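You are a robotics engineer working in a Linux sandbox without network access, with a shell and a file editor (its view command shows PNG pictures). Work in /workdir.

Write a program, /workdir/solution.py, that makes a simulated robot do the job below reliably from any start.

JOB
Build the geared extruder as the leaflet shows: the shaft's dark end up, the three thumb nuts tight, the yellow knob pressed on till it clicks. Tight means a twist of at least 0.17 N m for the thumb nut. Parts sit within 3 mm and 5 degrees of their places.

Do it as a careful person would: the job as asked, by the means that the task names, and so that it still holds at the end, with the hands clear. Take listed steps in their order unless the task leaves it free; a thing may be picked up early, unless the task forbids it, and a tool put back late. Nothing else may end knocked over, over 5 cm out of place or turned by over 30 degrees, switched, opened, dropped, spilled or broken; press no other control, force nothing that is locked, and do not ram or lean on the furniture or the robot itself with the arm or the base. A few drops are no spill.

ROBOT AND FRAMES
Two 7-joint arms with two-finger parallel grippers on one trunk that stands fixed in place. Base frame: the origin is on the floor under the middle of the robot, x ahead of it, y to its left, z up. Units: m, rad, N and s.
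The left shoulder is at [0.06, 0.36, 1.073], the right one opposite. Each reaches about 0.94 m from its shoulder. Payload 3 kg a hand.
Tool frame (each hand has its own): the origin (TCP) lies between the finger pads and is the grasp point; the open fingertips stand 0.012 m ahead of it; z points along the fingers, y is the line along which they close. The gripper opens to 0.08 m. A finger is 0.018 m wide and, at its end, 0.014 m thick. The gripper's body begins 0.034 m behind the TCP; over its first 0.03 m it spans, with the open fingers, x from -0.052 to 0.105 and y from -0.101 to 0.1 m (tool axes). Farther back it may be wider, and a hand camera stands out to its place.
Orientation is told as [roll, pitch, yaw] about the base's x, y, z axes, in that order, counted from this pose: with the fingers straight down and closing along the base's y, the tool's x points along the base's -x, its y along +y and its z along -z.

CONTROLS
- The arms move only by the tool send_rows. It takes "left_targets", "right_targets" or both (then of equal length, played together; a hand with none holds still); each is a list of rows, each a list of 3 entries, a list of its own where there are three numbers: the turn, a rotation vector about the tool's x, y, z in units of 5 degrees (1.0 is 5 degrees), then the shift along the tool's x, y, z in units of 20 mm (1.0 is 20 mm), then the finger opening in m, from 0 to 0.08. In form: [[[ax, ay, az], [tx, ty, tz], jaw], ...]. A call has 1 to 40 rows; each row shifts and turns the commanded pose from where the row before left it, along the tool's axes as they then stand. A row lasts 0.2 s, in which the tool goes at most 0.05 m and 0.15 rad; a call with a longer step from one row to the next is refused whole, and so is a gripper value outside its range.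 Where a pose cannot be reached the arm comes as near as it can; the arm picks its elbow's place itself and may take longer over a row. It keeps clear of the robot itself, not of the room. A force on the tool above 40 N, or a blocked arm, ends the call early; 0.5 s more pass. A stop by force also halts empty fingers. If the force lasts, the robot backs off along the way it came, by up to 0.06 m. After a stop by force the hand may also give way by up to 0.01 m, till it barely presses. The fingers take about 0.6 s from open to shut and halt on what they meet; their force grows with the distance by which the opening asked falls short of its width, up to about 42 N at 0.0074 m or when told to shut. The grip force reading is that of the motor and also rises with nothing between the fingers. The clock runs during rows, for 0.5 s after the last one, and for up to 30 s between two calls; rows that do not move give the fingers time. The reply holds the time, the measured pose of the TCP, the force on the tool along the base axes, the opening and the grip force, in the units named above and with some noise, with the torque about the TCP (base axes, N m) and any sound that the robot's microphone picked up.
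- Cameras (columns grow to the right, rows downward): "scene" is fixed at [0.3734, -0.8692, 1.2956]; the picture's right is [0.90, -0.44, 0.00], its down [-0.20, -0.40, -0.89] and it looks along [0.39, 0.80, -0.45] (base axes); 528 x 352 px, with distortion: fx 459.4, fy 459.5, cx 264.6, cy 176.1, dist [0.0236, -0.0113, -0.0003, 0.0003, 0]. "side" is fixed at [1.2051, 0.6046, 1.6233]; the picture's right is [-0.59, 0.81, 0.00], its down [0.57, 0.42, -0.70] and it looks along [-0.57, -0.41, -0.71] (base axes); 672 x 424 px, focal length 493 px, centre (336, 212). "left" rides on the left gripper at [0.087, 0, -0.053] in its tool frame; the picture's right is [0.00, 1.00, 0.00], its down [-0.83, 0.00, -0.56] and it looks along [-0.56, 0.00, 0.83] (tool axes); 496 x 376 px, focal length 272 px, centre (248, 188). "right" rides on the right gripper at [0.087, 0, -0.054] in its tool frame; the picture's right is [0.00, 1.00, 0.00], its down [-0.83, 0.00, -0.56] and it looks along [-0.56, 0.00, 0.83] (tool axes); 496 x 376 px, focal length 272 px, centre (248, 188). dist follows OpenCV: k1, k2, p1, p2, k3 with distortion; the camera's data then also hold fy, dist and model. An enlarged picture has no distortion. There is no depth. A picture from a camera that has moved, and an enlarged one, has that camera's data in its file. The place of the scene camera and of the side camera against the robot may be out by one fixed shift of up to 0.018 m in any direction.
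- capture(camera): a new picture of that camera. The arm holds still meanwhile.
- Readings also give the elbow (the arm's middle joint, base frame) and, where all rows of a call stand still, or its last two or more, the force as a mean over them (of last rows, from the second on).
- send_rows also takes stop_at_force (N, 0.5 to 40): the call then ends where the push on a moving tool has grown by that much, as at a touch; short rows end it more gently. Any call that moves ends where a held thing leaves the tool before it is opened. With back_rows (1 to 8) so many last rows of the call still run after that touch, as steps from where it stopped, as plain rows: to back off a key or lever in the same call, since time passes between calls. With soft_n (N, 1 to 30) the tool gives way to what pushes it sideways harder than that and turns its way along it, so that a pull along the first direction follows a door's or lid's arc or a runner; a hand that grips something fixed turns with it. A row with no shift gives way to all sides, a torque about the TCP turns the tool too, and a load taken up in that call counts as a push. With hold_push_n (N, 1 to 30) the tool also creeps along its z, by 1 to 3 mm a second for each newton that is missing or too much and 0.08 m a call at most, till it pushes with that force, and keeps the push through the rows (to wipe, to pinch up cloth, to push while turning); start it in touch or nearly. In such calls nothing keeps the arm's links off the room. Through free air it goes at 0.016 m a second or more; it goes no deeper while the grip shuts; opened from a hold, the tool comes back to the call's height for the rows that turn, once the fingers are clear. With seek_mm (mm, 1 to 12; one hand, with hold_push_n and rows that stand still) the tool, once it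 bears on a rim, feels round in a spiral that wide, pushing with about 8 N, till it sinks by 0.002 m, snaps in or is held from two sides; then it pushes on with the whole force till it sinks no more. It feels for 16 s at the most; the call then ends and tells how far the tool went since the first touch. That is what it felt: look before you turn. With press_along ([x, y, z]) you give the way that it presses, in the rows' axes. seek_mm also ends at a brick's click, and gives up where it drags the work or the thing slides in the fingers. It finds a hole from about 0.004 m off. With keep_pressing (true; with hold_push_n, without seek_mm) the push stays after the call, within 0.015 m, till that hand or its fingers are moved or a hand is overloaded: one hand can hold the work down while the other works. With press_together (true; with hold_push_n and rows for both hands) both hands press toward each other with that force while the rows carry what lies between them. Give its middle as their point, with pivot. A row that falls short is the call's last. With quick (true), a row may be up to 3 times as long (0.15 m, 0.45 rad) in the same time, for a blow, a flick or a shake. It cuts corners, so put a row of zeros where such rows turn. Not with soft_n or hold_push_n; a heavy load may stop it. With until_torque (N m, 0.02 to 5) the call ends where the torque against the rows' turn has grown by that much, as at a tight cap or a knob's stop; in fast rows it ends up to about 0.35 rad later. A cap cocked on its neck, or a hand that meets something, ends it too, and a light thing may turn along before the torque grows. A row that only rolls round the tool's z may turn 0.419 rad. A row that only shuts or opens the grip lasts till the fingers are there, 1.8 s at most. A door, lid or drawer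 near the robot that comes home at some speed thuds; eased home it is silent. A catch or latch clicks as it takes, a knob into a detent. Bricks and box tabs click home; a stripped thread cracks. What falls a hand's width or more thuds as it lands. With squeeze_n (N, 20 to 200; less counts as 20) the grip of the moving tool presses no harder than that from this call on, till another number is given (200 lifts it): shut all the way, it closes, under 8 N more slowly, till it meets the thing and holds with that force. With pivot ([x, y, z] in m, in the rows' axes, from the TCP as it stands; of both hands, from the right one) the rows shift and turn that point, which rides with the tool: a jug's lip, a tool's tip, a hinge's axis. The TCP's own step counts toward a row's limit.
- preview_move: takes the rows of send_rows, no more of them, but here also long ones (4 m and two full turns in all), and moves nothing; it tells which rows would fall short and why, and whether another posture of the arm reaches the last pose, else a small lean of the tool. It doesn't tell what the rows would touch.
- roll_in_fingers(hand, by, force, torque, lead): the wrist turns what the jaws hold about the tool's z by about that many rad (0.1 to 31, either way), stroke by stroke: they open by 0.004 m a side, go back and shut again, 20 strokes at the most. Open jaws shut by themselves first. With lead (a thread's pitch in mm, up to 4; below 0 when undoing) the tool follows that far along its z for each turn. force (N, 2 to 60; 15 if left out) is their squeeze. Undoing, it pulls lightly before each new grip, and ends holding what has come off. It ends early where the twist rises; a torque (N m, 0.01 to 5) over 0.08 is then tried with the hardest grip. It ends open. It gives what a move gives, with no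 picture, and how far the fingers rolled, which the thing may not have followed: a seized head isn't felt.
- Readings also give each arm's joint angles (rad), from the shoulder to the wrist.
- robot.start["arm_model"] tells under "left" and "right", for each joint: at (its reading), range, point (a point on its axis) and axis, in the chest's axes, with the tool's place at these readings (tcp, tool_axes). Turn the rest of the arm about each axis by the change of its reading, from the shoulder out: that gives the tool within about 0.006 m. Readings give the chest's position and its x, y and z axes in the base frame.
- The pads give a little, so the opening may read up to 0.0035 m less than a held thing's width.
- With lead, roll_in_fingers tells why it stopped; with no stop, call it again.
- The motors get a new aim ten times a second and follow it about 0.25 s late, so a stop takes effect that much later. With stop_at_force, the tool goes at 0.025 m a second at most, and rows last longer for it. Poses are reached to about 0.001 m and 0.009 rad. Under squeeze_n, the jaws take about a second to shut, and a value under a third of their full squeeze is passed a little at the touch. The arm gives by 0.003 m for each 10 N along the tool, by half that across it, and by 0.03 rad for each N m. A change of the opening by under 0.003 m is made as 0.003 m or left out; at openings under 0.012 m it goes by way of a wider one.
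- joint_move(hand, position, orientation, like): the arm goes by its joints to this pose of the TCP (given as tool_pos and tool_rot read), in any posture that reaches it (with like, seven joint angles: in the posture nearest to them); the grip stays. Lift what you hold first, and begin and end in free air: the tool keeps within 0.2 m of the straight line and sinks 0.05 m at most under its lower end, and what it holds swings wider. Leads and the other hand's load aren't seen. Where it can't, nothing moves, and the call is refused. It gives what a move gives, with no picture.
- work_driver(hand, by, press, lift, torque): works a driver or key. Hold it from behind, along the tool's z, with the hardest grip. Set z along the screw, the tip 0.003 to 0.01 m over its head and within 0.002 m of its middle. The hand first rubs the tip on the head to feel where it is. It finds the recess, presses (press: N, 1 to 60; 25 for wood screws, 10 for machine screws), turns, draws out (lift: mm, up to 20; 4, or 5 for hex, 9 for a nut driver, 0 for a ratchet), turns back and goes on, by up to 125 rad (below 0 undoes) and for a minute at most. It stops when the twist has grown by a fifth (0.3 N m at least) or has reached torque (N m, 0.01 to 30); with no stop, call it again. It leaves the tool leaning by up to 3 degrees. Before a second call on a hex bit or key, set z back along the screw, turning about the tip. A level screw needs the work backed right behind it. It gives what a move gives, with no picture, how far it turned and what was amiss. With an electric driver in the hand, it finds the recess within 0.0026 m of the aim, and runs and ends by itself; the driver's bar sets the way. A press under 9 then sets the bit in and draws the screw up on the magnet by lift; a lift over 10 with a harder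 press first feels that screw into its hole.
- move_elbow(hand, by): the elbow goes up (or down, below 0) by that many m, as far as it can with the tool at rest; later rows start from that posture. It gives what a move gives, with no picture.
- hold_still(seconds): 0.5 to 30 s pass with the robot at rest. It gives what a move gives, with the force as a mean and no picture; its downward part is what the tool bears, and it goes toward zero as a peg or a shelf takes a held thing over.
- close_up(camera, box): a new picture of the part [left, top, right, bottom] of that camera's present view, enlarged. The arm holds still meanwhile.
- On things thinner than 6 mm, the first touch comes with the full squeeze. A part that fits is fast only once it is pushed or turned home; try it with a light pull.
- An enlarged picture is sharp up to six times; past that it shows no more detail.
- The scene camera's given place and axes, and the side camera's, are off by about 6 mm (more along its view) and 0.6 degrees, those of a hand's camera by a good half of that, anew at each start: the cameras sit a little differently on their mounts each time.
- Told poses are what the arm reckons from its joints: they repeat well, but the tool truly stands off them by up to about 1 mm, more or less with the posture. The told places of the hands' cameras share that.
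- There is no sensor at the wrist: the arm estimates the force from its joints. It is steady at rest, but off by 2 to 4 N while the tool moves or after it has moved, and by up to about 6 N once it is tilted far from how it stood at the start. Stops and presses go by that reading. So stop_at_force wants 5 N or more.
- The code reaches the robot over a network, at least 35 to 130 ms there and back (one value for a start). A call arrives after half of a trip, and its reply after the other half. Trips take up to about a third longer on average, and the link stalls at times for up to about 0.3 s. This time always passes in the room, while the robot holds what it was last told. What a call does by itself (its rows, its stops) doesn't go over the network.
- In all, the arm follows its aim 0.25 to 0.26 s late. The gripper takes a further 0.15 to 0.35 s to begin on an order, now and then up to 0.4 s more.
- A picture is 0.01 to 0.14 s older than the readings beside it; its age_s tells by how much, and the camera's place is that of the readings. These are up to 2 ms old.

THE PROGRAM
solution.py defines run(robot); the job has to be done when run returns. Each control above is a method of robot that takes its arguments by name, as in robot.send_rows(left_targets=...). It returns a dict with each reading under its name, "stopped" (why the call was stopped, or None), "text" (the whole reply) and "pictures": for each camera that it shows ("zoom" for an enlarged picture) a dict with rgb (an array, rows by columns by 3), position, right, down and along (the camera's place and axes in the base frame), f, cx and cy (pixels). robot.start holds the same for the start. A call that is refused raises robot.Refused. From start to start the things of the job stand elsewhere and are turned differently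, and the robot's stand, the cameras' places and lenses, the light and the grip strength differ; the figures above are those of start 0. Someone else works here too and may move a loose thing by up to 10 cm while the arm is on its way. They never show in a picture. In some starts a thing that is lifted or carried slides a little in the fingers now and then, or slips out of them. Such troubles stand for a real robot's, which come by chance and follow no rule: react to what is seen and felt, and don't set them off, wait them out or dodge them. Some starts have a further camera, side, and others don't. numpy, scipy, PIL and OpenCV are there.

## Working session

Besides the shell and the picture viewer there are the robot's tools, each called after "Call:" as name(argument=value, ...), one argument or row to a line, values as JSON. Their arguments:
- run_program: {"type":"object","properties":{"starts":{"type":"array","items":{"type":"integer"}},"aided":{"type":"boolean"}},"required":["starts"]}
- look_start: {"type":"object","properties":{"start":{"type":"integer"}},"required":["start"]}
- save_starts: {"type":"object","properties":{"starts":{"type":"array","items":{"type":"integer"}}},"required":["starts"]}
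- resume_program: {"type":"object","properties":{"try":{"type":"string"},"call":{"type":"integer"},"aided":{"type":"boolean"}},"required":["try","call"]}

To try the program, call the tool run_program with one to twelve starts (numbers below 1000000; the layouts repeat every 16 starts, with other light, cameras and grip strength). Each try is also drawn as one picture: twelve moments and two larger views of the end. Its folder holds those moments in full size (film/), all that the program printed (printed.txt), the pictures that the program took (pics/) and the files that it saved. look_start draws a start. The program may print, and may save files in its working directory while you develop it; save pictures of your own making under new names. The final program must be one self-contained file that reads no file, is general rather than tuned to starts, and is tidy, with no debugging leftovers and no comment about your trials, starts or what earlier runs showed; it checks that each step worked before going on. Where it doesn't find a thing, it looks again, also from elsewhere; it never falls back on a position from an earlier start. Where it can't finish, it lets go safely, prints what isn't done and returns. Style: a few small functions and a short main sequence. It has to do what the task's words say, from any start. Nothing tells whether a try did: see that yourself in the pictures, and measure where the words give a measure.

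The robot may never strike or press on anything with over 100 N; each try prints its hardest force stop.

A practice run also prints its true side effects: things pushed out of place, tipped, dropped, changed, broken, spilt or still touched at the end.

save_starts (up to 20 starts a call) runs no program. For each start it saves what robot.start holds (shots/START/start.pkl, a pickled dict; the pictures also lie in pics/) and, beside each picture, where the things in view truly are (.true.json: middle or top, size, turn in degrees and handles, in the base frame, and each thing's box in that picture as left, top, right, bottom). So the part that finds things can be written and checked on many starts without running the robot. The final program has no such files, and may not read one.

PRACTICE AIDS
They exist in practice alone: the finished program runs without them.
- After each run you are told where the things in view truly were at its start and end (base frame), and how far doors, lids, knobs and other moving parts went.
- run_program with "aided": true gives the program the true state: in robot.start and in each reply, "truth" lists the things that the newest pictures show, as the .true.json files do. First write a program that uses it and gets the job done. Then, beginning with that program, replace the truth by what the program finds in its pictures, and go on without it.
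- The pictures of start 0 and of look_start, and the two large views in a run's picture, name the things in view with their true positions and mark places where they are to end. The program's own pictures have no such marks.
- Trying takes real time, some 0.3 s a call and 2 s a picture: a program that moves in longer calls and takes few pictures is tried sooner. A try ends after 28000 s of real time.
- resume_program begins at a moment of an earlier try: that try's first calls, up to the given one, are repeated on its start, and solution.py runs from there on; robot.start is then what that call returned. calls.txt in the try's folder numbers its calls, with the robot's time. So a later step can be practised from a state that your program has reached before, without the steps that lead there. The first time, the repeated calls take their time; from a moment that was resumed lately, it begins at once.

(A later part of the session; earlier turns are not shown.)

```bash
cd /workdir; sed -n 520,1020p solution.py
```

```text
    outlet = dict(at=(-16, 0, 22.6), turn=-side * np.pi / 2 * X)
    return (tube(6.95, 0, 36.6, 3.3, lead=.8, at=(0, 28 * side, 0)), box(-20.9, -3, 28 * side - 4.9, 28 * side + 4.9, 17, 27.6),
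            slab(ring(6, phases=[.5]) * 4.2, 32.9, 37.1, **outlet), tube(2.75, 37.1, 39.9, **outlet))


BASE = Kind("base", (-.62, 0, 4.9), slab(hull(*[(x, y, 10) for x, y in POSTS], (-57, 22, 0), (-57, -22, 0)), -9, 0), mark(11.2, 0),
            *[stud(2.8, 0, POST_TOP, 1, at) for at in POSTS], tube(5.1, 0, 1, at=(-35, 0, 0)), stud(2.5, 1, 21, .8, (-35, 0)), spins=1)
BEARING = Kind("bearing", (.35, .11, 4.5), tube(11, 0, 7, 4.15, .25, .6), mark(5.8, 7), mark(9.3, 7), mark(5.8, 0, -1), mark(9.3, 0, -1),
               grips=[(0, 0, 0, 7, 22, 0)], count=3, reversible=True)
SHAFT = Kind("shaft", (.03, .14, 4.2), tube(3.9, 0, 62, edge=.9), mark(3.92, 54), grips=[(0, 0, 30, 62, 7.8, 0), (0, 0, 0, 32, 7.8, 0)], mirrors=True)
GEAR = Kind("large gear", (.58, .56, 4.6), slab(toothed(35, 27.4, 24.5), 0, 8.2), tube(9.8, 8.2, 16, 4.1, lead=.8),
            grips=[(0, 0, 8.2, 16, 19.6, 0), (0, 0, 0, 8.2, 54.6, 0)], spins=35)
PINION = Kind("pinion", (.19, .88, 4.6), slab(toothed(11, 9.7, 6.9), 0, 8.2), tube(7, 8.2, 18, 2.7, lead=.7), grips=[(0, 0, 8.2, 18, 14, a) for a in (0, 11, 22)], spins=11)
ROLLER = Kind("brass roller", (.24, .7, 4.4), tube(7, 0, 11, 4.15, lead=.9), grips=[(0, 0, 0, 11, 14, 0)], reversible=True)
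SLEEVE = Kind("nylon sleeve", (.08, .12, 4.8), tube(7, 0, 8, 4.1, lead=.9), grips=[(0, 0, 0, 8, 14, 0)], reversible=True)
SPACER = Kind("long spacer", (.05, .13, 4.6), tube(7, 0, 36.6, 3.3, lead=.8), grips=[(0, 0, 0, 36.6, 14, 0)], reversible=True, mirrors=True)
IDLER = Kind("idler bridge", (.55, .5, 4.55), box(-6.9, 6, -23, 23, 12, 16.6), tube(6, 16.6, 18.4, at=(-4.3, 0, 0)), stud(3.9, 18.4, 27.9, 1, (-4.3, 0)),
             *idler_end(1), *idler_end(-1), spins=1,
             grips=[(0, 0, 0, 36.6, 69.9, a) for a in (0, 180)] + [(0, y, 0, 36.6, 13.9, a) for y in (28, -28) for a in range(0, 360, 30)])
HUB = tube(17, 0, 9), mark(11.2, 9), mark(6.2, 0, -1)
COVER_HUB = shape_of(*HUB)
COVER = Kind("cover", (-.62, 0, 4.95), *HUB, *[piece for at in POSTS for piece in cover_arm(*at)], spins=1,
             grips=[(*unit(np.array(at)) * 31, 0, 9, 18, np.degrees(np.arctan2(at[1], at[0])) + a) for at in POSTS for a in (0, 180)])
NUT = Kind("thumb nut", (.05, .08, 3.95), slab(lobed(12, 12, 1), 4.9, 13.9), tube(6.9, 0, 4.9), mark(4.6, 13.9), grips=[(0, 0, 4.9, 13.9, 23.4, 15)], count=3, spins=12)
KNOB = Kind("knob", (.18, .92, 4.95), slab(lobed(8, 13.55, 1.95), 8, 17), tube(8, 0, 8), grips=[(0, 0, 8, 17, 25.2, 22.5)], spins=8)
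KINDS = [COVER, GEAR, IDLER, KNOB, BEARING, NUT, PINION, ROLLER, SLEEVE, SHAFT, SPACER]

HOLDERS = [(-140, -50, 7, 6), (-200, -50, 7, 6), (-260, -50, 7, 6), (-320, -50, 10, 16), (-310, 60, 6, 6), (-310, 5, 6, 6), (-225, 25, 12, 6),
           (-145, 15, 6, 6), (110, 18, 3, 8), (110, -38, 3, 8), (175, -50, 3, 8)]
BOARD = box(-362, 338, -106, 124, TABLE_TOP, BOARD_TOP)
JIG = [BOARD, box(-57, -13, -22, 22, BOARD_TOP, -9), box(171, 180, 26, 54, BOARD_TOP, BOARD_TOP + 10), box(243, 253, 5, 75, BOARD_TOP, BOARD_TOP + 10),
       *[tube(r, BOARD_TOP, BOARD_TOP + h, at=(x, y, 0)) for x, y, r, h in HOLDERS],
       *[tube(3, BOARD_TOP, BOARD_TOP + 12, at=(x, y, 0)) for x, y, _, _ in HOLDERS], *[tube(6, BOARD_TOP, -9, at=(*at, 0)) for at in POSTS[:2]]]
JIG_CLOUD, FIXTURES = cloud_of(JIG), [shape_of(piece, spacing=50) for piece in JIG[1:]]


GAP, LEAST_GAP, LEAFLET = 1.8 * MM, .7 * MM, .16
PITCHES = np.radians([0, 180] + [sign * a for a in (4, 8, 12, 16, 22, 29, 36, 44, 52, *range(62, 175, 11)) for sign in (1, -1)])
DEPTHS = (1.5, 2.7, 3.4, 4.2, 5.3, 7, 8.3, 9.5, 11, 13, 15, 18, 25)
FLIP = pose(turn=np.pi * X)
Grasp = namedtuple("Grasp", "cost tool width")
Plan = namedtuple("Plan", "cost arm grasp start goal")


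def raised(T, height):
    return pose(height * Z) @ T


def turned(T, angle, about):
    return pose(about, angle * Z) @ pose(-about) @ T


def tilt_of(T):
    return np.arccos(np.clip(T[..., 2, 2], -1, 1))


def crowding(gap, least=LEAST_GAP):
    return np.where(gap > least, (2 * MM / np.maximum(gap, LEAST_GAP)) ** 2 + 10 * np.maximum(LEAST_GAP - gap, 0) / MM, np.inf)


def grip_top(grip):
    return pose(np.array([grip.x, grip.y, grip.top]) * MM, np.radians(grip.heading) * Z)


@cache
def grasps_of(kind, grip, pitch):
    top, lean = grip_top(grip), pose(turn=pitch * Y) @ FINGERS_DOWN @ pose(-FINGERTIP * Z)
    shifts = product(np.arange(-7.5, 8, 2.5), [0], 9 * abs(np.sin(pitch)) - np.array(DEPTHS))
    tools = top @ np.array([pose(np.array(shift) * MM) for shift in shifts]) @ lean
    line = apply(top, -np.arange(.125, grip.top - grip.bottom, .25)[:, None] * Z * MM)
    found = []
    for tool, gap in zip(tools, hand_clearance(tools, grip.width * MM + 2 * GAP, kind.cloud)):
        across, _, along = apply(inv(tool), line).T / MM
        held = (abs(across) < 8.5) & (along > -5) & (along < 12.4)
        if held.sum() >= 11 and along[held].min() < 10:
            cover = (18 / held.sum()) ** 2 + (2 / (12.4 - along[held].min())) ** 2 + (across[held].mean() / 7) ** 2
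            lever = norm(apply(inv(tool), kind.shape.middle)[:2]) / .02
            found.append(Grasp(float(cover + crowding(gap) / 2 + lever), tool, grip.width * MM))
    return sorted(found, key=lambda grasp: grasp.cost)


def alike(kind, T):
    poses = T @ kind.spins
    return np.vstack([poses, poses @ pose(kind.height * Z) @ FLIP]) if kind.reversible else poses


class Room:
    def __init__(self, board, things, near, shunned):
        points = np.vstack([apply(board, JIG_CLOUD), *[apply(t.T, t.kind.cloud) for t in things]])
        distance = norm(points[:, :2] - near[:2], axis=1)
        self.board, self.shunned = board, shunned
        self.points = points[(distance < .06) | (distance < .2) & (np.arange(len(points)) % 3 == 0)]

    def clearance(self, tools, jaw, enough=.008):
        local = inv(self.board) @ tools
        x, y, z = (local[:, :3, :3] @ hand_corners(jaw).T + local[:, :3, 3:]).transpose(1, 0, 2)
        height = z - TABLE_TOP * MM
        leaflet = np.where(height < .32, LEAFLET + .4 * height - y, 1)
        return np.minimum(hand_clearance(tools, jaw, self.points, enough), np.min([height, leaflet, .65 - abs(x)], (0, 2)))

    def way_out(self, tool, jaw):
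        return self.clearance(np.array([raised(tool, h) for h in np.arange(0, .085, .004)]), jaw).min()

    def cheapest(self, tools, jaw, costs, limit, least=LEAST_GAP):
        costs = costs + sum(6 * (norm((tools - T)[:, :3] * (1, 1, 1, 20), axis=(1, 2)) < .6) for T in self.shunned)
        order = np.argsort(costs)
        best, choice = limit, None
        for k in np.array_split(order, len(order) // 12 + 1):
            k = k[costs[k] < best]
            total = costs[k] + crowding(self.clearance(tools[k], jaw), least) if len(k) else []
            for j in np.argsort(total):
                if total[j] < best and self.way_out(tools[k[j]], jaw) > least:
                    best, choice = total[j], k[j]
        return best, choice


def effort(arm, tools, lean=.6, twist=0):
    costs = ((np.pi - tilt_of(tools)) / lean) ** 2 + (tools[:, 2, 1] / .15) ** 2
    fair = (tools[:, 2, 2] < -.45) & (abs(tools[:, 2, 1]) < .45)
    if fair.any():
        twisted = tools[fair]
        twisted[:, :3, :3] = pose(turn=twist * Z)[:3, :3] @ twisted[:, :3, :3]
        costs[fair] += arm.strain(np.array([tools[fair], raised(tools[fair], .1), twisted])).max(0)
    return np.where(fair, costs, np.inf)


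def best_plan(arms, kind, starts, here, goals, goal_costs, there, twist=0, gap=LEAST_GAP):
    def efforts(arm, tool):
        return effort(arm, starts @ tool, .75), goal_costs + effort(arm, goals @ tool, .55, twist)

    ways = []
    for grip, pitch, arm in product(kind.grips, PITCHES, arms):
        picks, places = efforts(arm, grip_top(grip) @ pose(turn=pitch * Y) @ FINGERS_DOWN @ pose(-.01 * Z))
        ways.append((picks.min() + places.min(), arm, grip, pitch))
    best = Plan(LAST_RESORT, None, None, None, None)
    for least, arm, grip, pitch in sorted(ways, key=lambda way: way[0]):
        for grasp in grasps_of(kind, grip, pitch) if least < best.cost else ():
            jaw, spare = grasp.width + 2 * GAP, best.cost - grasp.cost
            if least >= spare:
                break
            picks, places = efforts(arm, grasp.tool)
            pick_cost, start = here.cheapest(starts @ grasp.tool, jaw, picks, spare - places.min(), max(gap, 0))
            if start is not None:
                place_cost, goal = there.cheapest(goals @ grasp.tool, jaw, places, spare - pick_cost, gap)
                if goal is not None:
                    best = Plan(grasp.cost + pick_cost + place_cost, arm, grasp, starts[start], goals[goal])
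    return best if best.arm else None


from scipy.optimize import least_squares

HEADROOM = .085
CUBE = np.array(list(product((-1, 1), repeat=3)))
COARSE = (4, 4, 3, 3, 2, 2, 1, 1, 1, .5, .5, .5, .25, .25, .25, .12, .12)
FINE = COARSE[5:]
LEANS = np.array([pose(turn=a * Z) @ pose(turn=p * Y) @ FINGERS_DOWN for a, p in product(np.radians(range(0, 360, 15)), np.radians(range(-20, 56, 5)))])
JOLTS = [pose(side * .8 * MM * axis) for axis in (X, Y, Z) for side in (1, -1)]
Hold = namedtuple("Hold", "arm thing offset width")


class Trouble(Exception):
    pass


class Thing:
    def __init__(self, kind, T):
        self.kind, self.T, self.seat, self.failures = kind, T, None, 0

    @property
    def middle(self):
        return apply(self.T, self.kind.shape.middle)

    def extent(self, margin):
        return (apply(self.T, self.kind.cloud[::7])[:, None] + margin * CUBE).reshape(-1, 3)


@cache
def fingers(jaw):
    return shape_of(*[box(*(spans * [[1], [side], [1]] / MM).ravel()) for spans in hand_boxes(jaw)[:len(FINGER) + 1] for side in (1, -1)], spacing=50)


def lookouts(arm, target, distance):
    tools = LEANS.copy()
    cameras = tools @ arm.mount
    tools[:, :3, 3] = target - distance * cameras[:, :3, 2] - cameras[:, :3, 3]
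    return tools[arm.strain(tools) < LAST_RESORT]


class Bench:
    def __init__(self, robot):
        self.arms = [Arm(robot, "left"), Arm(robot, "right")]
        self.arm, self.base, self.heading, self.hold = None, None, None, None
        self.things, self.decoys, self.shunned, self.surveys = [], [], [], 0

    @property
    def board(self):
        return self.base.T if self.heading is None else pose(self.base.T[:3, 3], self.heading)

    @property
    def clicks(self):
        return sum(arm.clicks for arm in self.arms)

    def missing(self, kind):
        return kind.count - sum(t.kind is kind for t in self.things)

    def mounted(self, kind):
        return next(t for t in self.things if t.kind is kind and t.seat)

    def standing(self, without=None):
        return [t for t in [self.base, *self.things] if t is not without and not (self.hold and t is self.hold.thing)]

    def room(self, near, without=None):
        return Room(self.board, self.standing(without), near, self.shunned)

    def neighbours(self, thing):
        shapes = [(t.kind.shape, t.T) for t in self.standing(thing)] + [(shape, self.board) for shape in FIXTURES]
        return [(shape, T) for shape, T in shapes if norm(apply(T, shape.middle) - thing.middle) < 1.5 * shape.radius + thing.kind.shape.radius]

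    def move_base(self, T):
        for thing in self.things:
            if thing.seat:
                thing.T = T @ inv(self.base.T) @ thing.T
        self.base.T = T

    def aloft(self, arm, tool, extra=0):
        points, floor = apply(tool, hand_corners(arm.jaw)), self.base.T[2, 3] + HEADROOM if self.base else .9
        if self.hold and self.hold.arm is arm:
            points = np.vstack([points, apply(tool @ self.hold.offset, self.hold.thing.kind.cloud)])
            tops = [apply(t.T, t.kind.cloud)[:, 2].max() for t in self.standing(self.base) if not t.seat]
            low = max([self.base.T[2, 3] - .025, *tops]) + .018
            floor = np.interp(norm((points - self.base.middle)[:, :2], axis=1), (.12, .19), (max(low, floor), low))
        return raised(tool, max(0, (floor + extra - points[:, 2]).max()))

    def fly(self, arm, goal, jaw=None):
        step, pace = (.02, 1) if self.hold else (.06, 3)
        way = [self.aloft(arm, T) for T in [arm.aim, *arm.path(self.aloft(arm, arm.aim), self.aloft(arm, goal), step)]]
        rise, drop = (arm.path(A, B, min(step, .04)) if norm(A - B) > .005 else [] for A, B in ((arm.aim, way[0]), (way[-1], goal)))
        rows = arm.rows(rise + way[:1], pace)
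        arm.jaw = jaw or arm.jaw
        stopped = arm.send(rows + arm.rows(way[1:] + way[-1:] * bool(drop) + drop + [goal] * 3, pace), quick=pace > 1)
        if stopped:
            raise Trouble(stopped)

    def park(self, arm):
        rest = arm.posed([.62, .55 * arm.side, 1.02], -Z, np.clip(arm.posture(arm.tool).spin, -2.4, .8))
        for _ in range(4):
            if arm.is_twisted:
                self.fly(arm, self.aloft(arm, arm.aim, .08))
                arm.untwist(rest)
            if arm.side * arm.tool[1, 3] > .5 and arm.tool[0, 3] < .65:
                return
            self.fly(arm, rest)
        raise Trouble("the %s arm does not get out of the way" % arm.name)

    def travel(self, arm, goal, jaw=None):
        for other in self.arms:
            if other is not arm or arm.is_twisted:
                self.park(other)
        self.arm = arm
        self.fly(arm, goal, jaw)

    def view(self, arm, points):
        picture = arm.picture(points)
        view = View(picture, camera_pose(picture) @ arm.trim)
        view.tool = camera_pose(picture) @ inv(arm.mount)
        view.blockers = [(fingers(arm.width), view.tool)]
        if self.hold:
            view.blockers.append((self.hold.thing.kind.shape, view.tool @ self.hold.offset))
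        return view

    def look(self, arm, goal, points, jaw=None):
        high = self.aloft(arm, goal)
        step = .42 * norm((high @ arm.mount)[:3, 3] - points.mean(0)) * unit(goal[:3, 1] * (1, 1, 0))
        aside = min(pose(step) @ high, pose(-step) @ high, key=lambda T: min(arm.strain(T), 3) + norm((T - arm.aim)[:3, 3]))
        views = []
        for tool in (aside, goal):
            self.travel(arm, tool, jaw)
            views.append(self.view(arm, points))
        return views

    def measure(self, thing, views, spread, reach=(0, 0, 0), guesses=None, blurs=FINE):
        def best(starts, blurs):
            return max((fit(views, shape, T, spread, blurs, others, thing.T[:3, 3]) for T in starts), key=lambda found: found[1])

        shape, others = thing.kind.shape, self.neighbours(thing) if thing is not self.base else ()
        guesses = [T @ phase for T in guesses or [thing.T] for phase in thing.kind.phases]
        T, score = best([T for _, T in ranked(views, shape, guesses, reach, max(.6 * MM, reach[0] / 12), others)[:3]], blurs)
        if score < .6:
            T, score = best([T] + [jolt @ T for jolt in JOLTS], FINE[-5:])
        return T, score

    def base_sights(self, arm):
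        tools = lookouts(arm, self.base.middle, .2)
        tools = tools[(self.room(self.base.middle).clearance(tools, .08, .03) > .025) & ((tools @ arm.mount)[:, 2, 2] < -.7)]
        chosen = [tools[np.argmin(arm.posture(tools).spin)]]
        while len(chosen) < 12:
            apart = np.min([norm((tools - T)[:, :3, 0], axis=1) + 2 * norm((tools - T)[:, :3, 2], axis=1) for T in chosen], 0)
            chosen.append(tools[np.argmax(apart - .2 * arm.strain(tools))])
        chosen[:5] = sorted(chosen[:5], key=lambda T: arm.posture(T).spin, reverse=bool(arm.posture(arm.tool).spin > -.8))
        for tool in chosen:
            self.travel(arm, tool)
            view = self.view(arm, self.base.extent(.01))
            T, score = self.measure(self.base, [view], (.006, .03), (.024, .024, 0), blurs=COARSE)
            if score > .5:
                yield view.T, inv(view.T) @ T

    def calibrate(self, arm):
        sights = list(islice(self.base_sights(arm), 5))
        if len(sights) < 3:
            raise Trouble("the %s camera does not make out the base" % arm.name)

        def misses(x):
            seen = [camera @ pose(x[:3], x[3:6]) @ base for camera, base in sights]
            mean = nudged(self.base.T, x[6:])
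            return np.concatenate([np.r_[(T - mean)[:3, 3] / .0005, turn_of(T @ inv(mean)) / .002] for T in seen] + [x[:3] / .003, x[3:6] / .006])

        x = least_squares(misses, np.zeros(12), x_scale=MM, loss="soft_l1").x
        arm.trim = arm.trim @ pose(x[:3], x[3:6])
        self.move_base(nudged(self.base.T, x[6:]))


from scipy.ndimage import gaussian_filter, maximum_filter

STATIONS = np.arange(-.455, .46, .13)
CELL, CHANCE, SURE = 1.5 * MM, .35, .74
Sighting = namedtuple("Sighting", "weight score T")


def overhead(bench, x, y, z, arm=None):
    arm = arm or bench.arms[int(y <= 0)]
    bench.travel(arm, arm.within_reach(pose((x, y, z), .14 * Y) @ FINGERS_DOWN, .708), .08)
    return arm


def patch(x0, x1, y, width):
    return np.array(list(product((x0, x1), (y - width / 2, y + width / 2), (.75,))))


def level(x0, x1, y0, y1, z):
    return np.stack(np.broadcast_arrays(*np.meshgrid(np.arange(x0, x1, CELL / MM), np.arange(y0, y1, CELL / MM)), z), -1) * MM


def find_base(bench):
    for y in (-.05, .05, -.2, .2):
        view = bench.view(overhead(bench, .71, y, 1.04), patch(.68, .92, y, .46))
        guesses = [pose((.8, y, .8), a * Z) for a in np.radians(range(-120, -59, 6))]
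        starts = ranked([view], BASE.shape, guesses, (.1, .2, 0), 3 * MM)[:3]
        T, score = max((fit([view], BASE.shape, T, (.006, .006, .01, .01, .01, .1), COARSE) for _, T in starts), key=lambda found: found[1])
        if score > .5:
            return Thing(BASE, T)
    raise Trouble("the extruder base is not in sight")


def scan(bench):
    views = []
    x, aside = ((.71, 0), (.74, .045), (.68, -.045))[bench.surveys % 3]
    for y in sorted(STATIONS + bench.base.T[1, 3] + aside, key=lambda y: (y < 0, -abs(y))):
        arm = overhead(bench, x, y, 1.04)
        views += [bench.view(arm, patch(x0, x1, y, .3)) for x0, x1 in ((.6, .8), (.76, .97))]
    bench.surveys += 1
    return views


def spots_of(kind, views, floor):
    clue = seen = 0
    for view in views:
        uv = view.project(floor + 4 * MM * Z).astype(np.float32)
        flat = cv2.remap(view.log, uv, None, cv2.INTER_LINEAR, borderMode=cv2.BORDER_REPLICATE)
        slope = (cv2.Sobel(flat, -1, 1, 0) + 1j * cv2.Sobel(flat, -1, 0, 1)) / 8
        energy = (abs(slope) ** 2).sum(2)
        soft = energy + .06 ** 2
        corner = gaussian_filter(energy / soft, 3) - abs(gaussian_filter((slope ** 2).sum(2) / soft, 3))
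        clue, seen = clue + corner * view.holds(uv, 8) * np.sqrt(kind.likeness(flat)), seen + view.holds(uv, 8)
    clue = gaussian_filter(clue * (seen > 1) / np.maximum(seen, 1), kind.shape.radius / 3 / CELL)
    peaks = (clue == maximum_filter(clue, 11)) & (clue > 0)
    return floor[peaks][np.argsort(-clue[peaks])]


def sighting(bench, views, kind, T, blurs, lean=.15, bonus=1):
    others = bench.neighbours(Thing(kind, T))
    T, score = fit(views, kind.shape, T, (.003, .003, .003, lean, lean, .1), blurs, others)
    cloud = apply(inv(bench.board) @ T, kind.cloud)
    sunk = max(depth_in(BOARD[1][None], cloud).max(), TABLE_TOP * MM - cloud[:, 2].min(), cloud[:, 1].max() - LEAFLET)
    colours = np.vstack([v.colours(kind.shape, T) for v in views])
    likeness = kind.likeness(colours.mean(0)) if len(colours) else 0
    score *= np.clip(2.5 - sunk / .0025, 0, 1) * min(1, likeness / .2)
    length = np.mean([v.outline(kind.shape, T, others)[3].sum() for v in views])
    return Sighting(bonus * (score - CHANCE) * length * likeness ** .5, score, T)


def likeliest(sightings):
    return max(sightings, key=lambda s: (s.score > CHANCE, s.weight))


def best_fit(bench, views, kind, guesses, reach):
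    blurs = [blur for blur in COARSE if .5 <= blur <= max(1, kind.shape.radius / .011)]
    rough = ranked(views[:3], kind.rough, guesses, (reach, reach, .0105), max(reach / 12, kind.shape.radius / 25))
    rough = [T for _, T in rough[:10]] + [T for _, T in rough[10:] if tilt_of(T) < .1][:1]
    phased = [ranked(views[:3], kind.shape, T @ kind.phases, (.002, .002, .002), .6 * MM)[0] for T in rough]
    guesses = [T for _, T in sorted(phased, key=lambda found: -found[0])]
    upright = [sighting(bench, views, kind, T, blurs, .001, 1.15) for T in [T for T in guesses if tilt_of(T) < .1][:1]]
    return likeliest(upright + [sighting(bench, views, kind, T, blurs) for T in guesses[:4]])


def locate(bench, views, kind, spot, reach):
    guesses = pose(spot) @ kind.attitudes
    upright = best_fit(bench, views, kind, guesses[abs(guesses[:, 2, 2]) > .99], reach)
    return upright if upright.score > SURE else likeliest([upright, best_fit(bench, views, kind, guesses, reach)])


def hunt(bench, views, kind, spot, reach):
    """Search by colour through all attitudes, for a part that lies askew among others."""
    tinted = [view.tinted(kind.likeness) for view in views[:3]]
    rough = ranked(tinted, kind.rough, pose(spot) @ kind.tumbles, (reach, reach, .0105), max(MM, kind.shape.radius / 16))
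    wobbles = [pose(kind.shape.middle, turn) @ pose(-kind.shape.middle) for turn in grid((.13, .13, .13), .13)]
    return best_fit(bench, views, kind, [ranked(views[:3], kind.rough, T @ wobbles, (.006, .006, .006), 1.5 * MM)[0][1] for _, T in rough[:25]], .003)


def seek(*where):
    found = locate(*where)
    return found if found.score > .6 else likeliest([found, hunt(*where)])


def end_darkness(view, T):
    facing = unit(apply(inv(T), view.T[:3, 3]) * (1, 1, 0))
    uv = view.project(apply(T, (np.outer((49, 51, 56.5, 58.5), Z) + 3.9 * facing) * MM))
    u, v = np.rint(uv).astype(int).T
    return view.log[v, u].sum(1) @ (1, 1, -1, -1) if view.holds(uv).all() else 0


def right_way_round(views, kind, T):
    """The shaft and the cover have the same outline either way up: the dark end and the pocket tell."""
    both = T, T @ pose(kind.height * Z) @ FLIP
    if kind is SHAFT:
        return max(both, key=lambda T: sum(end_darkness(view, T) for view in views))
    if kind is COVER:
        return max(both, key=lambda T: ranked(views, COVER_HUB, [T], (.001, .001, .001), .5 * MM)[0][0])
    return T


def examine(bench, thing, views):
    spot = np.r_[thing.middle[:2], max(apply(thing.T, thing.kind.cloud)[:, 2].min(), bench.base.T[2, 3] + BOARD_TOP * MM)]
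    found = seek(bench, views, thing.kind, spot, .009)
    for jolt in [*JOLTS, *JOLTS] if found.score < SURE else ():
        found = likeliest([found, sighting(bench, views, thing.kind, jolt @ found.T, (.25, .25, .25, .25, .5))])
    return found._replace(T=right_way_round(views, thing.kind, found.T))


def views_round(bench, thing):
    x, y, _ = thing.middle
    arm, x = bench.arms[int(y <= 0)], min(x, .76)
    stands = [(x - .1, y - .07), (x, y), (x - .1, y + .07)]
    return [bench.view(overhead(bench, *stand, max(bench.base.T[2, 3] + .12, thing.middle[2] + .13), arm), thing.extent(.016))
            for stand in stands[::1 if arm.tool[1, 3] < y else -1]]


def clashes(bench, thing):
    core = .3 * thing.middle + .7 * apply(thing.T, thing.kind.cloud)
    inside = [depth_in(t.kind.shape.planes, apply(inv(t.T), core)).max(0) > 0 for t in bench.standing(thing) if t.kind not in (BASE, COVER)]
    return np.any([np.zeros(len(core)), *inside], 0).mean() > .6 or any(norm(thing.middle - point) < .01 for point in bench.decoys)


def inspect(bench, thing):
    """Look at a part from three sides. Afterwards it is among the bench's things only if it is there."""
    bench.things, thing.seat = [t for t in bench.things if t is not thing], None
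    for _ in range(3):
        before, views = thing.middle, views_round(bench, thing)
        found = examine(bench, thing, views)
        thing.T = found.T
        if found.score < CHANCE or norm(thing.middle - before) < .006:
            break
    if found.score > .54 and found.weight > 12 and not clashes(bench, thing):
        bench.things.append(thing)
    return thing in bench.things


def is_taken(bench, point):
    return any(norm((apply(t.T, t.kind.cloud) - point)[:, :2], axis=1).min() < .006 for t in bench.standing())


def sightings(bench, kind, views, spots, rounds, search):
    for _ in range(rounds):
        found = []
        for spot in spots:
            near = sorted((v for v in views if v.holds(v.project(spot), 10)), key=lambda v: norm(v.project(spot) - v.centre))[:4]
            if near:
                found.append(search(bench, near, kind, spot, kind.shape.radius))
            if len(found) == kind.count + 5 or sum(s.score > SURE - .04 and tilt_of(s.T) < .2 for s in found) == bench.missing(kind):
                break
        yield from sorted(found, key=lambda s: -s.weight)


def in_the_open(bench, kind, views):
    spots, doubtful = spots_of(kind, views, apply(bench.board, level(-520, 520, -200, 152, BOARD_TOP))), []
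    for s in sightings(bench, kind, views, (spot for spot in spots if not is_taken(bench, spot)), 5, locate):
        if is_taken(bench, apply(s.T, kind.shape.middle)):
            continue
        if s.score > .45:
            yield s
        elif s.score > .28:
            doubtful.append(s)
```

```bash
cd /workdir; sed -n 1,300p dev/work.py
```

```text
from sight import *
from dbg import note, tell  #D

Seat = namedtuple("Seat", "kind at entry drops host straddle tight", defaults=(None, None, None))
STEPS = [Seat(BEARING, (0, 0, -6), 0, (4.2,), None, 0),
         Seat(SHAFT, (0, 0, -6), 1, (0,)),
         Seat(GEAR, (0, 0, 1), SHAFT_TOP, (0, 3, 6), SHAFT),
         Seat(PINION, (-35, 0, 1), 21, (0, 2, 4)),
         Seat(ROLLER, (0, 0, 17), SHAFT_TOP, (0, 3, 6, 10), SHAFT),
         Seat(SLEEVE, (0, 0, 28), SHAFT_TOP, (0, 3, 6), SHAFT),
         Seat(SPACER, (-62, 0, 0), POST_TOP, (0, 3, 6)),
         Seat(IDLER, (24, 0, 0), POST_TOP, (0, 3, 6)),
         Seat(BEARING, (19.7, 0, 18.4), 27.9, (7.7,), IDLER, 9.5),
         Seat(COVER, (0, 0, 36.6), POST_TOP, (0, 2, 4)),
         Seat(BEARING, (0, 0, 39.6), SHAFT_TOP, (8.5,), SHAFT, 10.5, 54.8),
         *[Seat(NUT, (*at, 45.6), POST_TOP, (6,)) for at in POSTS],
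         Seat(KNOB, (0, 0, 48.5), SHAFT_TOP, (0,), SHAFT, 0, 51.5)]
THREAD_PITCH, FIRST_TURN, LOBE = MM, np.radians(-55), np.radians(30)
NUT_SQUEEZE = 34
RUB = np.c_[np.tile(ring(10), (2, 1)), np.zeros(20)] * np.interp(range(20), (1, 4, 15, 18), (0, 1.4 * MM, 1.4 * MM, 0))[:, None]
POKES = np.array([pose(turn=pitch * Y + roll * X) @ FINGERS_DOWN @ pose((8 * MM * np.clip(pitch / .1, -1, 1), 0, -FINGERTIP))
                  for pitch, roll in product(np.radians((0, 2, -2, 4, -4, 7, -7, 10, -10)), np.radians((0, 1.5, -1.5, 3, -3)))])


def nearest(poses, T):
    return poses[np.argmin(norm((poses - T)[:, :3, :3], axis=(1, 2)))]


def heading_of(T):
    return np.arctan2(T[1, 0], T[0, 0])


def sideways(v):
    return v * (1, 1, 0)


def seat_pose(bench, seat):
    spin = 0
    if seat.kind is PINION:
        gear = heading_of(inv(bench.base.T) @ bench.mounted(GEAR).T)
        spin = ((np.pi - gear) * len(GEAR.spins) - np.pi) / len(PINION.spins)
    return bench.base.T @ pose(np.array(seat.at) * MM, spin * Z)


def seat_goals(bench, seat):
    """The poses in which a part may be let go at its seat, their costs, and the turn that follows."""
    homes = seat_pose(bench, seat) @ seat.kind.spins
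    foot, tips = homes[0, :3, 3], (0, .035, .07) if seat.kind is BEARING and not seat.tight else (0,)
    goals = np.vstack([pose(foot + h * MM * Z, -tip * Y) @ pose(-foot) @ homes for h in seat.drops for tip in tips])
    costs = [drop ** 2 + 70 * tip for drop in np.linspace(0, 1.4, len(seat.drops)) for tip in tips]
    return goals, np.repeat(costs, len(homes)), FIRST_TURN if seat.kind is NUT else 0


def plan_move(bench, thing, T, gap, goals, costs, twist=0):
    here, there = (bench.room(apply(P, thing.kind.shape.middle), thing) for P in (T, goals[0]))
    return best_plan(bench.arms, thing.kind, alike(thing.kind, T), here, goals, costs, there, twist, gap)


def free_spot(bench, thing):
    spots = apply(bench.board, np.array([(x, -152, TABLE_TOP) for x in range(-200, 201, 10)]) * MM)
    taken = np.vstack([*(apply(t.T, t.kind.cloud) for t in bench.standing(thing)), *bench.decoys])
    space = norm(spots[:, None, :2] - taken[:, :2], axis=2).min(1)
    return spots[np.argmax(np.minimum(space, .06 + thing.kind.shape.radius) - .05 * abs(spots[:, 1] - thing.middle[1]))]


def plan_to_table(bench, thing, spot, gap):
    kind = thing.kind
    top = thing.T[:3, 2] * (np.sign(thing.T[2, 2]) if kind.reversible else 1)
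    tilt, squared = np.arccos(np.clip(top[2], -1, 1)), pose(turn=-np.radians(kind.grips[0].heading) * Z)
    leans = {share * kind.tipping: 9 * share ** 2 for share in (.8, .55, .3, 0) if share == 0 or tilt > .3}
    if tilt > 2.1:
        leans.update({lean: 8 + 3 * lean for lean in (1.35, 1.6, 1.72, 1.84)})
    elif tilt > .5 and unit(top[:2])[0] > -.8:
        leans[tilt] = 10
    goals, costs = [], []
    for (lean, cost), side in product(leans.items(), (1, -1)):
        poses = pose(spot) @ rotations(24) @ kind.resting(pose(turn=side * lean * Y) @ squared)
        if cost > 8:
            cost = cost + 8 * (1 + unit(poses[:, :2, 2])[:, 0])
        elif len(kind.spins) == 1:
            cost = cost + 1 - poses[:, :3, 0] @ bench.base.T[:3, 0]
        goals += list(poses)
        costs += list(cost + np.zeros(24))
    return plan_move(bench, thing, thing.T, gap, np.array(goals), np.array(costs))


def plan_to_fetch(bench, thing, spot):
    points = apply(thing.T, thing.kind.shape.points)
    foot = pose(np.r_[thing.middle[:2], points[:, 2].min()])
    points = apply(inv(foot), points) / MM
    radius, height = norm(points[:, :2], axis=1).max(), points[:, 2].max()
    lump = Kind("lump", (0, 0, 0), tube(radius, 0, height), grips=[(0, 0, 0, .7 * height, 2 * radius, 0)])
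    plan = best_plan(bench.arms, lump, foot @ lump.spins, bench.room(thing.middle, thing), pose(spot) @ lump.spins, 0, bench.room(spot, thing))
    if plan:
        inside = inv(plan.start) @ thing.T
        return plan._replace(grasp=plan.grasp._replace(tool=inv(inside) @ plan.grasp.tool), start=thing.T, goal=plan.goal @ inside)


def choose_plan(bench, thing, seat):
    """A plan, and whether it leads straight to the seat or only to a better start on the table."""
    spot, goals = free_spot(bench, thing), seat_goals(bench, seat)
    for gap in (LEAST_GAP, .1 * MM, -.6 * MM):
        direct = plan_move(bench, thing, thing.T, gap, *goals)
        if direct and direct.cost < 7:
            return direct, True
        later = plan_move(bench, thing, pose(spot, bench.base.T[:3, :3]), gap, *goals)
        first = later and (plan_to_table(bench, thing, spot, gap) or not direct and plan_to_fetch(bench, thing, spot))
        print('   costs', [p and round(float(p.cost), 1) for p in (direct, later, first)])  #D
        if first and not (direct and direct.cost < later.cost + first.cost / 2 + 2):
            return first, False
        if direct:
            return direct, True
    raise Trouble("no way to take it")


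def best_goal(bench, goals, costs, twist=0, like=None):
    """The goal that the held part is brought to most easily, or None."""
    arm, thing, offset, width = bench.hold
    tools = goals @ inv(offset)
    costs = costs + effort(arm, tools, .55, twist) + (0 if like is None else 4 * norm((tools - like)[:, :3, :3], axis=(1, 2)))
    k = bench.room(goals[0, :3, 3]).cheapest(tools, width + 2 * GAP, costs, 2 * LAST_RESORT, -.8 * MM)[1]
    return None if k is None else goals[k]


def height_over(arm, goal):
    return (arm.tool - goal)[2, 3]


def glide(arm, goal, careful=(0,), lean=np.zeros(3), force=8):
    poses, left = [], max(1e-6, (arm.aim - goal)[2, 3])
    while left > 0:
        left -= MM if any(-3 * MM < left - h < 5 * MM for h in careful) else 4 * MM
        poses.append(pose((Z + lean) * max(left, 0)) @ goal)
    stopped = arm.send(arm.rows(poses), stop_at_force=force)
    if not stopped and norm((arm.tool - goal)[:2, 3]) > 4 * MM:
        raise Trouble("the arm does not get there")
    return stopped


def line_up(arm, goal, height, lean=np.zeros(3)):
    for left in height + MM * np.arange(7, 1, -1):
        T = pose((Z + lean) * left) @ goal
        if glide(arm, T, ()) or norm((arm.tool - T)[:2, 3]) < .25 * MM:
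            break
    note(arm, 'lined %d' % round((left - height) / MM), T)  #D


def rise(arm, height, force=20):
    return arm.move(raised(arm.aim, height), step=.004, stop_at_force=force)


def is_held(bench):
    return bench.hold.arm.width > bench.hold.width - .0045


def check_grip(bench):
    if not is_held(bench):
        raise Trouble("it is not in the fingers")


def above(tool, jaw, room):
    heights = np.arange(.04, .13, .015)
    clear = room.clearance(np.array([raised(tool, h) for h in heights]), jaw) > .004
    return raised(tool, max(heights[1:][~clear[:-1]], default=heights[0]))


def size_up(bench, thing, plan):
    """Bring the open hand over a part and return the plan with the part's pose as it is seen from there."""
    wide, room = min(.08, plan.grasp.width + .04), bench.room(thing.middle, thing)
    views = bench.look(plan.arm, above(plan.start @ plan.grasp.tool, wide, room), thing.extent(.008), wide)
    T, score = bench.measure(thing, views, (.002, .002, .001, .02, .02, .1), (.006, .006, 0))
    if score < .27:
        raise Trouble("it is not where it was")
    thing.T, thing.seat = T, None
    return plan._replace(start=nearest(alike(thing.kind, T), plan.start))


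def pick(bench, thing, plan):
    arm, grasp, room = plan.arm, plan.grasp, bench.room(thing.middle, thing)
    tool = plan.start @ grasp.tool
    jaws = np.minimum(.08, grasp.width + 2 * GAP + np.arange(4) * 2 * MM)
    arm.jaw = float(max(jaws, key=lambda jaw: min(room.way_out(tool, jaw), 2 * MM) + jaw / 100))
    bench.shunned.append(tool)
    arm.move(raised(tool, max(.03, height_over(arm, tool) - .01)))
    glide(arm, tool)
    note(arm, 'at grasp', tool)  #D
    if height_over(arm, tool) > 2.5 * MM:
        raise Trouble("the fingers cannot get round it")
    miss = apply(inv(arm.tool), tool[:3, 3]) * (1, 0, 1)
    arm.grip(0, squeeze_n=200)
    bench.hold = Hold(arm, thing, pose(miss) @ inv(grasp.tool), np.clip(arm.width + .0035, .0075, grasp.width))
    rise(arm, .02, 25)
    note(arm, 'lifted', tool)  #D
    check_grip(bench)
    bench.shunned.pop()


def check_hold(bench):
    arm, thing, offset, _ = bench.hold
    check_grip(bench)
    thing.T = arm.tool @ offset
    view = bench.view(arm, thing.extent(.008))
    thing.T, lean = view.tool @ offset, .003 if thing.kind.reversible or thing.kind is NUT else .015
    slides = [raised(thing.T, h * MM) for h in (-7, -4, -1, 1)]
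    T, score = bench.measure(thing, [view], (.0004, .0004, .0004, lean, lean, .1), (.0015,) * 3, slides)
    if score < .4:
        slips = [view.tool @ pose((x, 0, z), 40 * swing * Y) @ offset for x, z, swing in grid((.01, .012, .008), .002)]
        slipped, evidence = bench.measure(thing, [view], (.002, .03), guesses=slips)
        if evidence > max(.35, 1.4 * score) and norm(apply(slipped, thing.kind.cloud) - apply(T, thing.kind.cloud), axis=1).mean() > .0025:
            T, score = slipped, evidence
    print('   in hand', (inv(view.tool) @ T - offset)[:3, 3] / MM, np.degrees(turn_of(inv(view.tool) @ T @ inv(offset))))  #D
    if score > .2:
        thing.T, bench.hold = T, bench.hold._replace(offset=inv(view.tool) @ T)


def release(bench, opening=2 * GAP):
    arm, thing, offset, width = bench.hold
    thing.T, bench.hold = arm.tool @ offset, None
    arm.grip(width + opening)
    rise(arm, .03, 15)


def set_down(bench, goal):
    arm, _, offset, _ = bench.hold
    bench.travel(arm, raised(goal, .025) @ inv(offset))
    glide(arm, raised(goal, -.0005) @ inv(offset))
    note(arm, 'set down', goal @ inv(offset))  #D
    check_grip(bench)
    release(bench, .012)


def track_base(bench, views):
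    base = bench.base.T
    fixed = [t for t in bench.things if t.seat and t.kind in (IDLER, COVER)]
    whole = joined([(t.kind.shape, inv(base) @ t.T) for t in [bench.base, *fixed]])
    others = [(t.kind.shape, t.T) for t in bench.standing(bench.base) if t not in fixed and norm(t.middle - bench.base.middle) < .09]
    searches = (((.005, .005, 0), [0], (.002, .002, .0004, .004, .004, .02), FINE),
                ((.03, .03, .0035), range(-12, 13, 3), (.003, .03), COARSE[4:]))
    for reach, turns, spread, blurs in searches:
        guesses = [base @ pose(turn=np.radians(a) * Z) for a in turns]
        start = ranked(views, whole, guesses, reach, max(.6 * MM, reach[0] / 18), others)[0][1]
        poses, scores = zip(*(fit([view], whole, start, spread, blurs, others) for view in views))
        if np.mean(scores) > .42:
            break
        trace(bench.base, views, poses[-1], np.mean(scores), others, whole)  #D
    else:
        raise Trouble("the base is not where it was")
    for view, T in zip(views, poses):
        view.shift(poses[-1] @ inv(T))
    trace(bench.base, views, poses[-1], np.mean(scores), others, whole)  #D
    bench.move_base(poses[-1])
    for thing in fixed:
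        thing.T = fit(views, thing.kind.shape, thing.T, (.0003, .0003, .0001, .002, .002, .01), FINE[3:], bench.neighbours(thing))[0]


def look_at_base(bench, arm, tool, jaw=None):
    views = bench.look(arm, bench.aloft(arm, tool), bench.base.extent(.004), jaw)
    track_base(bench, views)
    return views


def offset_of(bench, host, point):
    """How far a mounted part has carried this point of the base's frame to the side."""
    nominal = apply(inv(pose(np.array(host.seat.at) * MM)), np.array(point) * MM)
    return sideways(apply(host.T, nominal) - apply(bench.base.T, np.array(point) * MM))


def lean_of(bench, seat, views):
    if not seat.host:
        return np.zeros(3)
    host = bench.mounted(seat.host)
    T, score = bench.measure(host, views, (.0002, .03) if seat.host is SHAFT else (.0005, .01))
    if score < .3:
        raise Trouble("the %s is not in its place" % host.kind.name)
    host.T = T
    return offset_of(bench, host, (*seat.at[:2], seat.entry)) / (seat.entry * MM)


def feel_round(arm, depths, axis, wobble):
    centre, turns = arm.aim, np.sqrt(np.arange(1, 29) / 3.5)
    spiral = np.c_[.9 * MM * turns * np.cos(2 * np.pi * turns), .9 * MM * turns * np.sin(2 * np.pi * turns), wobble * np.sin(np.arange(28))]
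    arm.press(9)
    for stretch, depth in zip(np.split(spiral, 7), depths):
        note(arm, 'feel', centre)  #D
        if arm.tool[2, 3] < depth:
            return True
        arm.press(6, [pose((x, y, (arm.aim - centre)[2, 3])) @ turned(centre, angle, axis) for x, y, angle in stretch])
    if arm.tool[2, 3] > depths[-1]:
        arm.move(raised(centre, height_over(arm, centre) + .3 * MM))
        return False
    return True


def slide_down(bench, goal, entry, lean):
    arm, thing, offset, _ = bench.hold
    tool, slack = goal @ inv(offset), 3.5 * MM if thing.kind is NUT else np.clip(.55 * entry, .8 * MM, 2 * MM)
    wobble = {PINION: .25, IDLER: .02, COVER: .02}.get(thing.kind, 0)
    line_up(arm, tool, entry, lean)
    for _ in range(4):
        glide(arm, raised(tool, -.4 * MM), (0, entry), lean)
```

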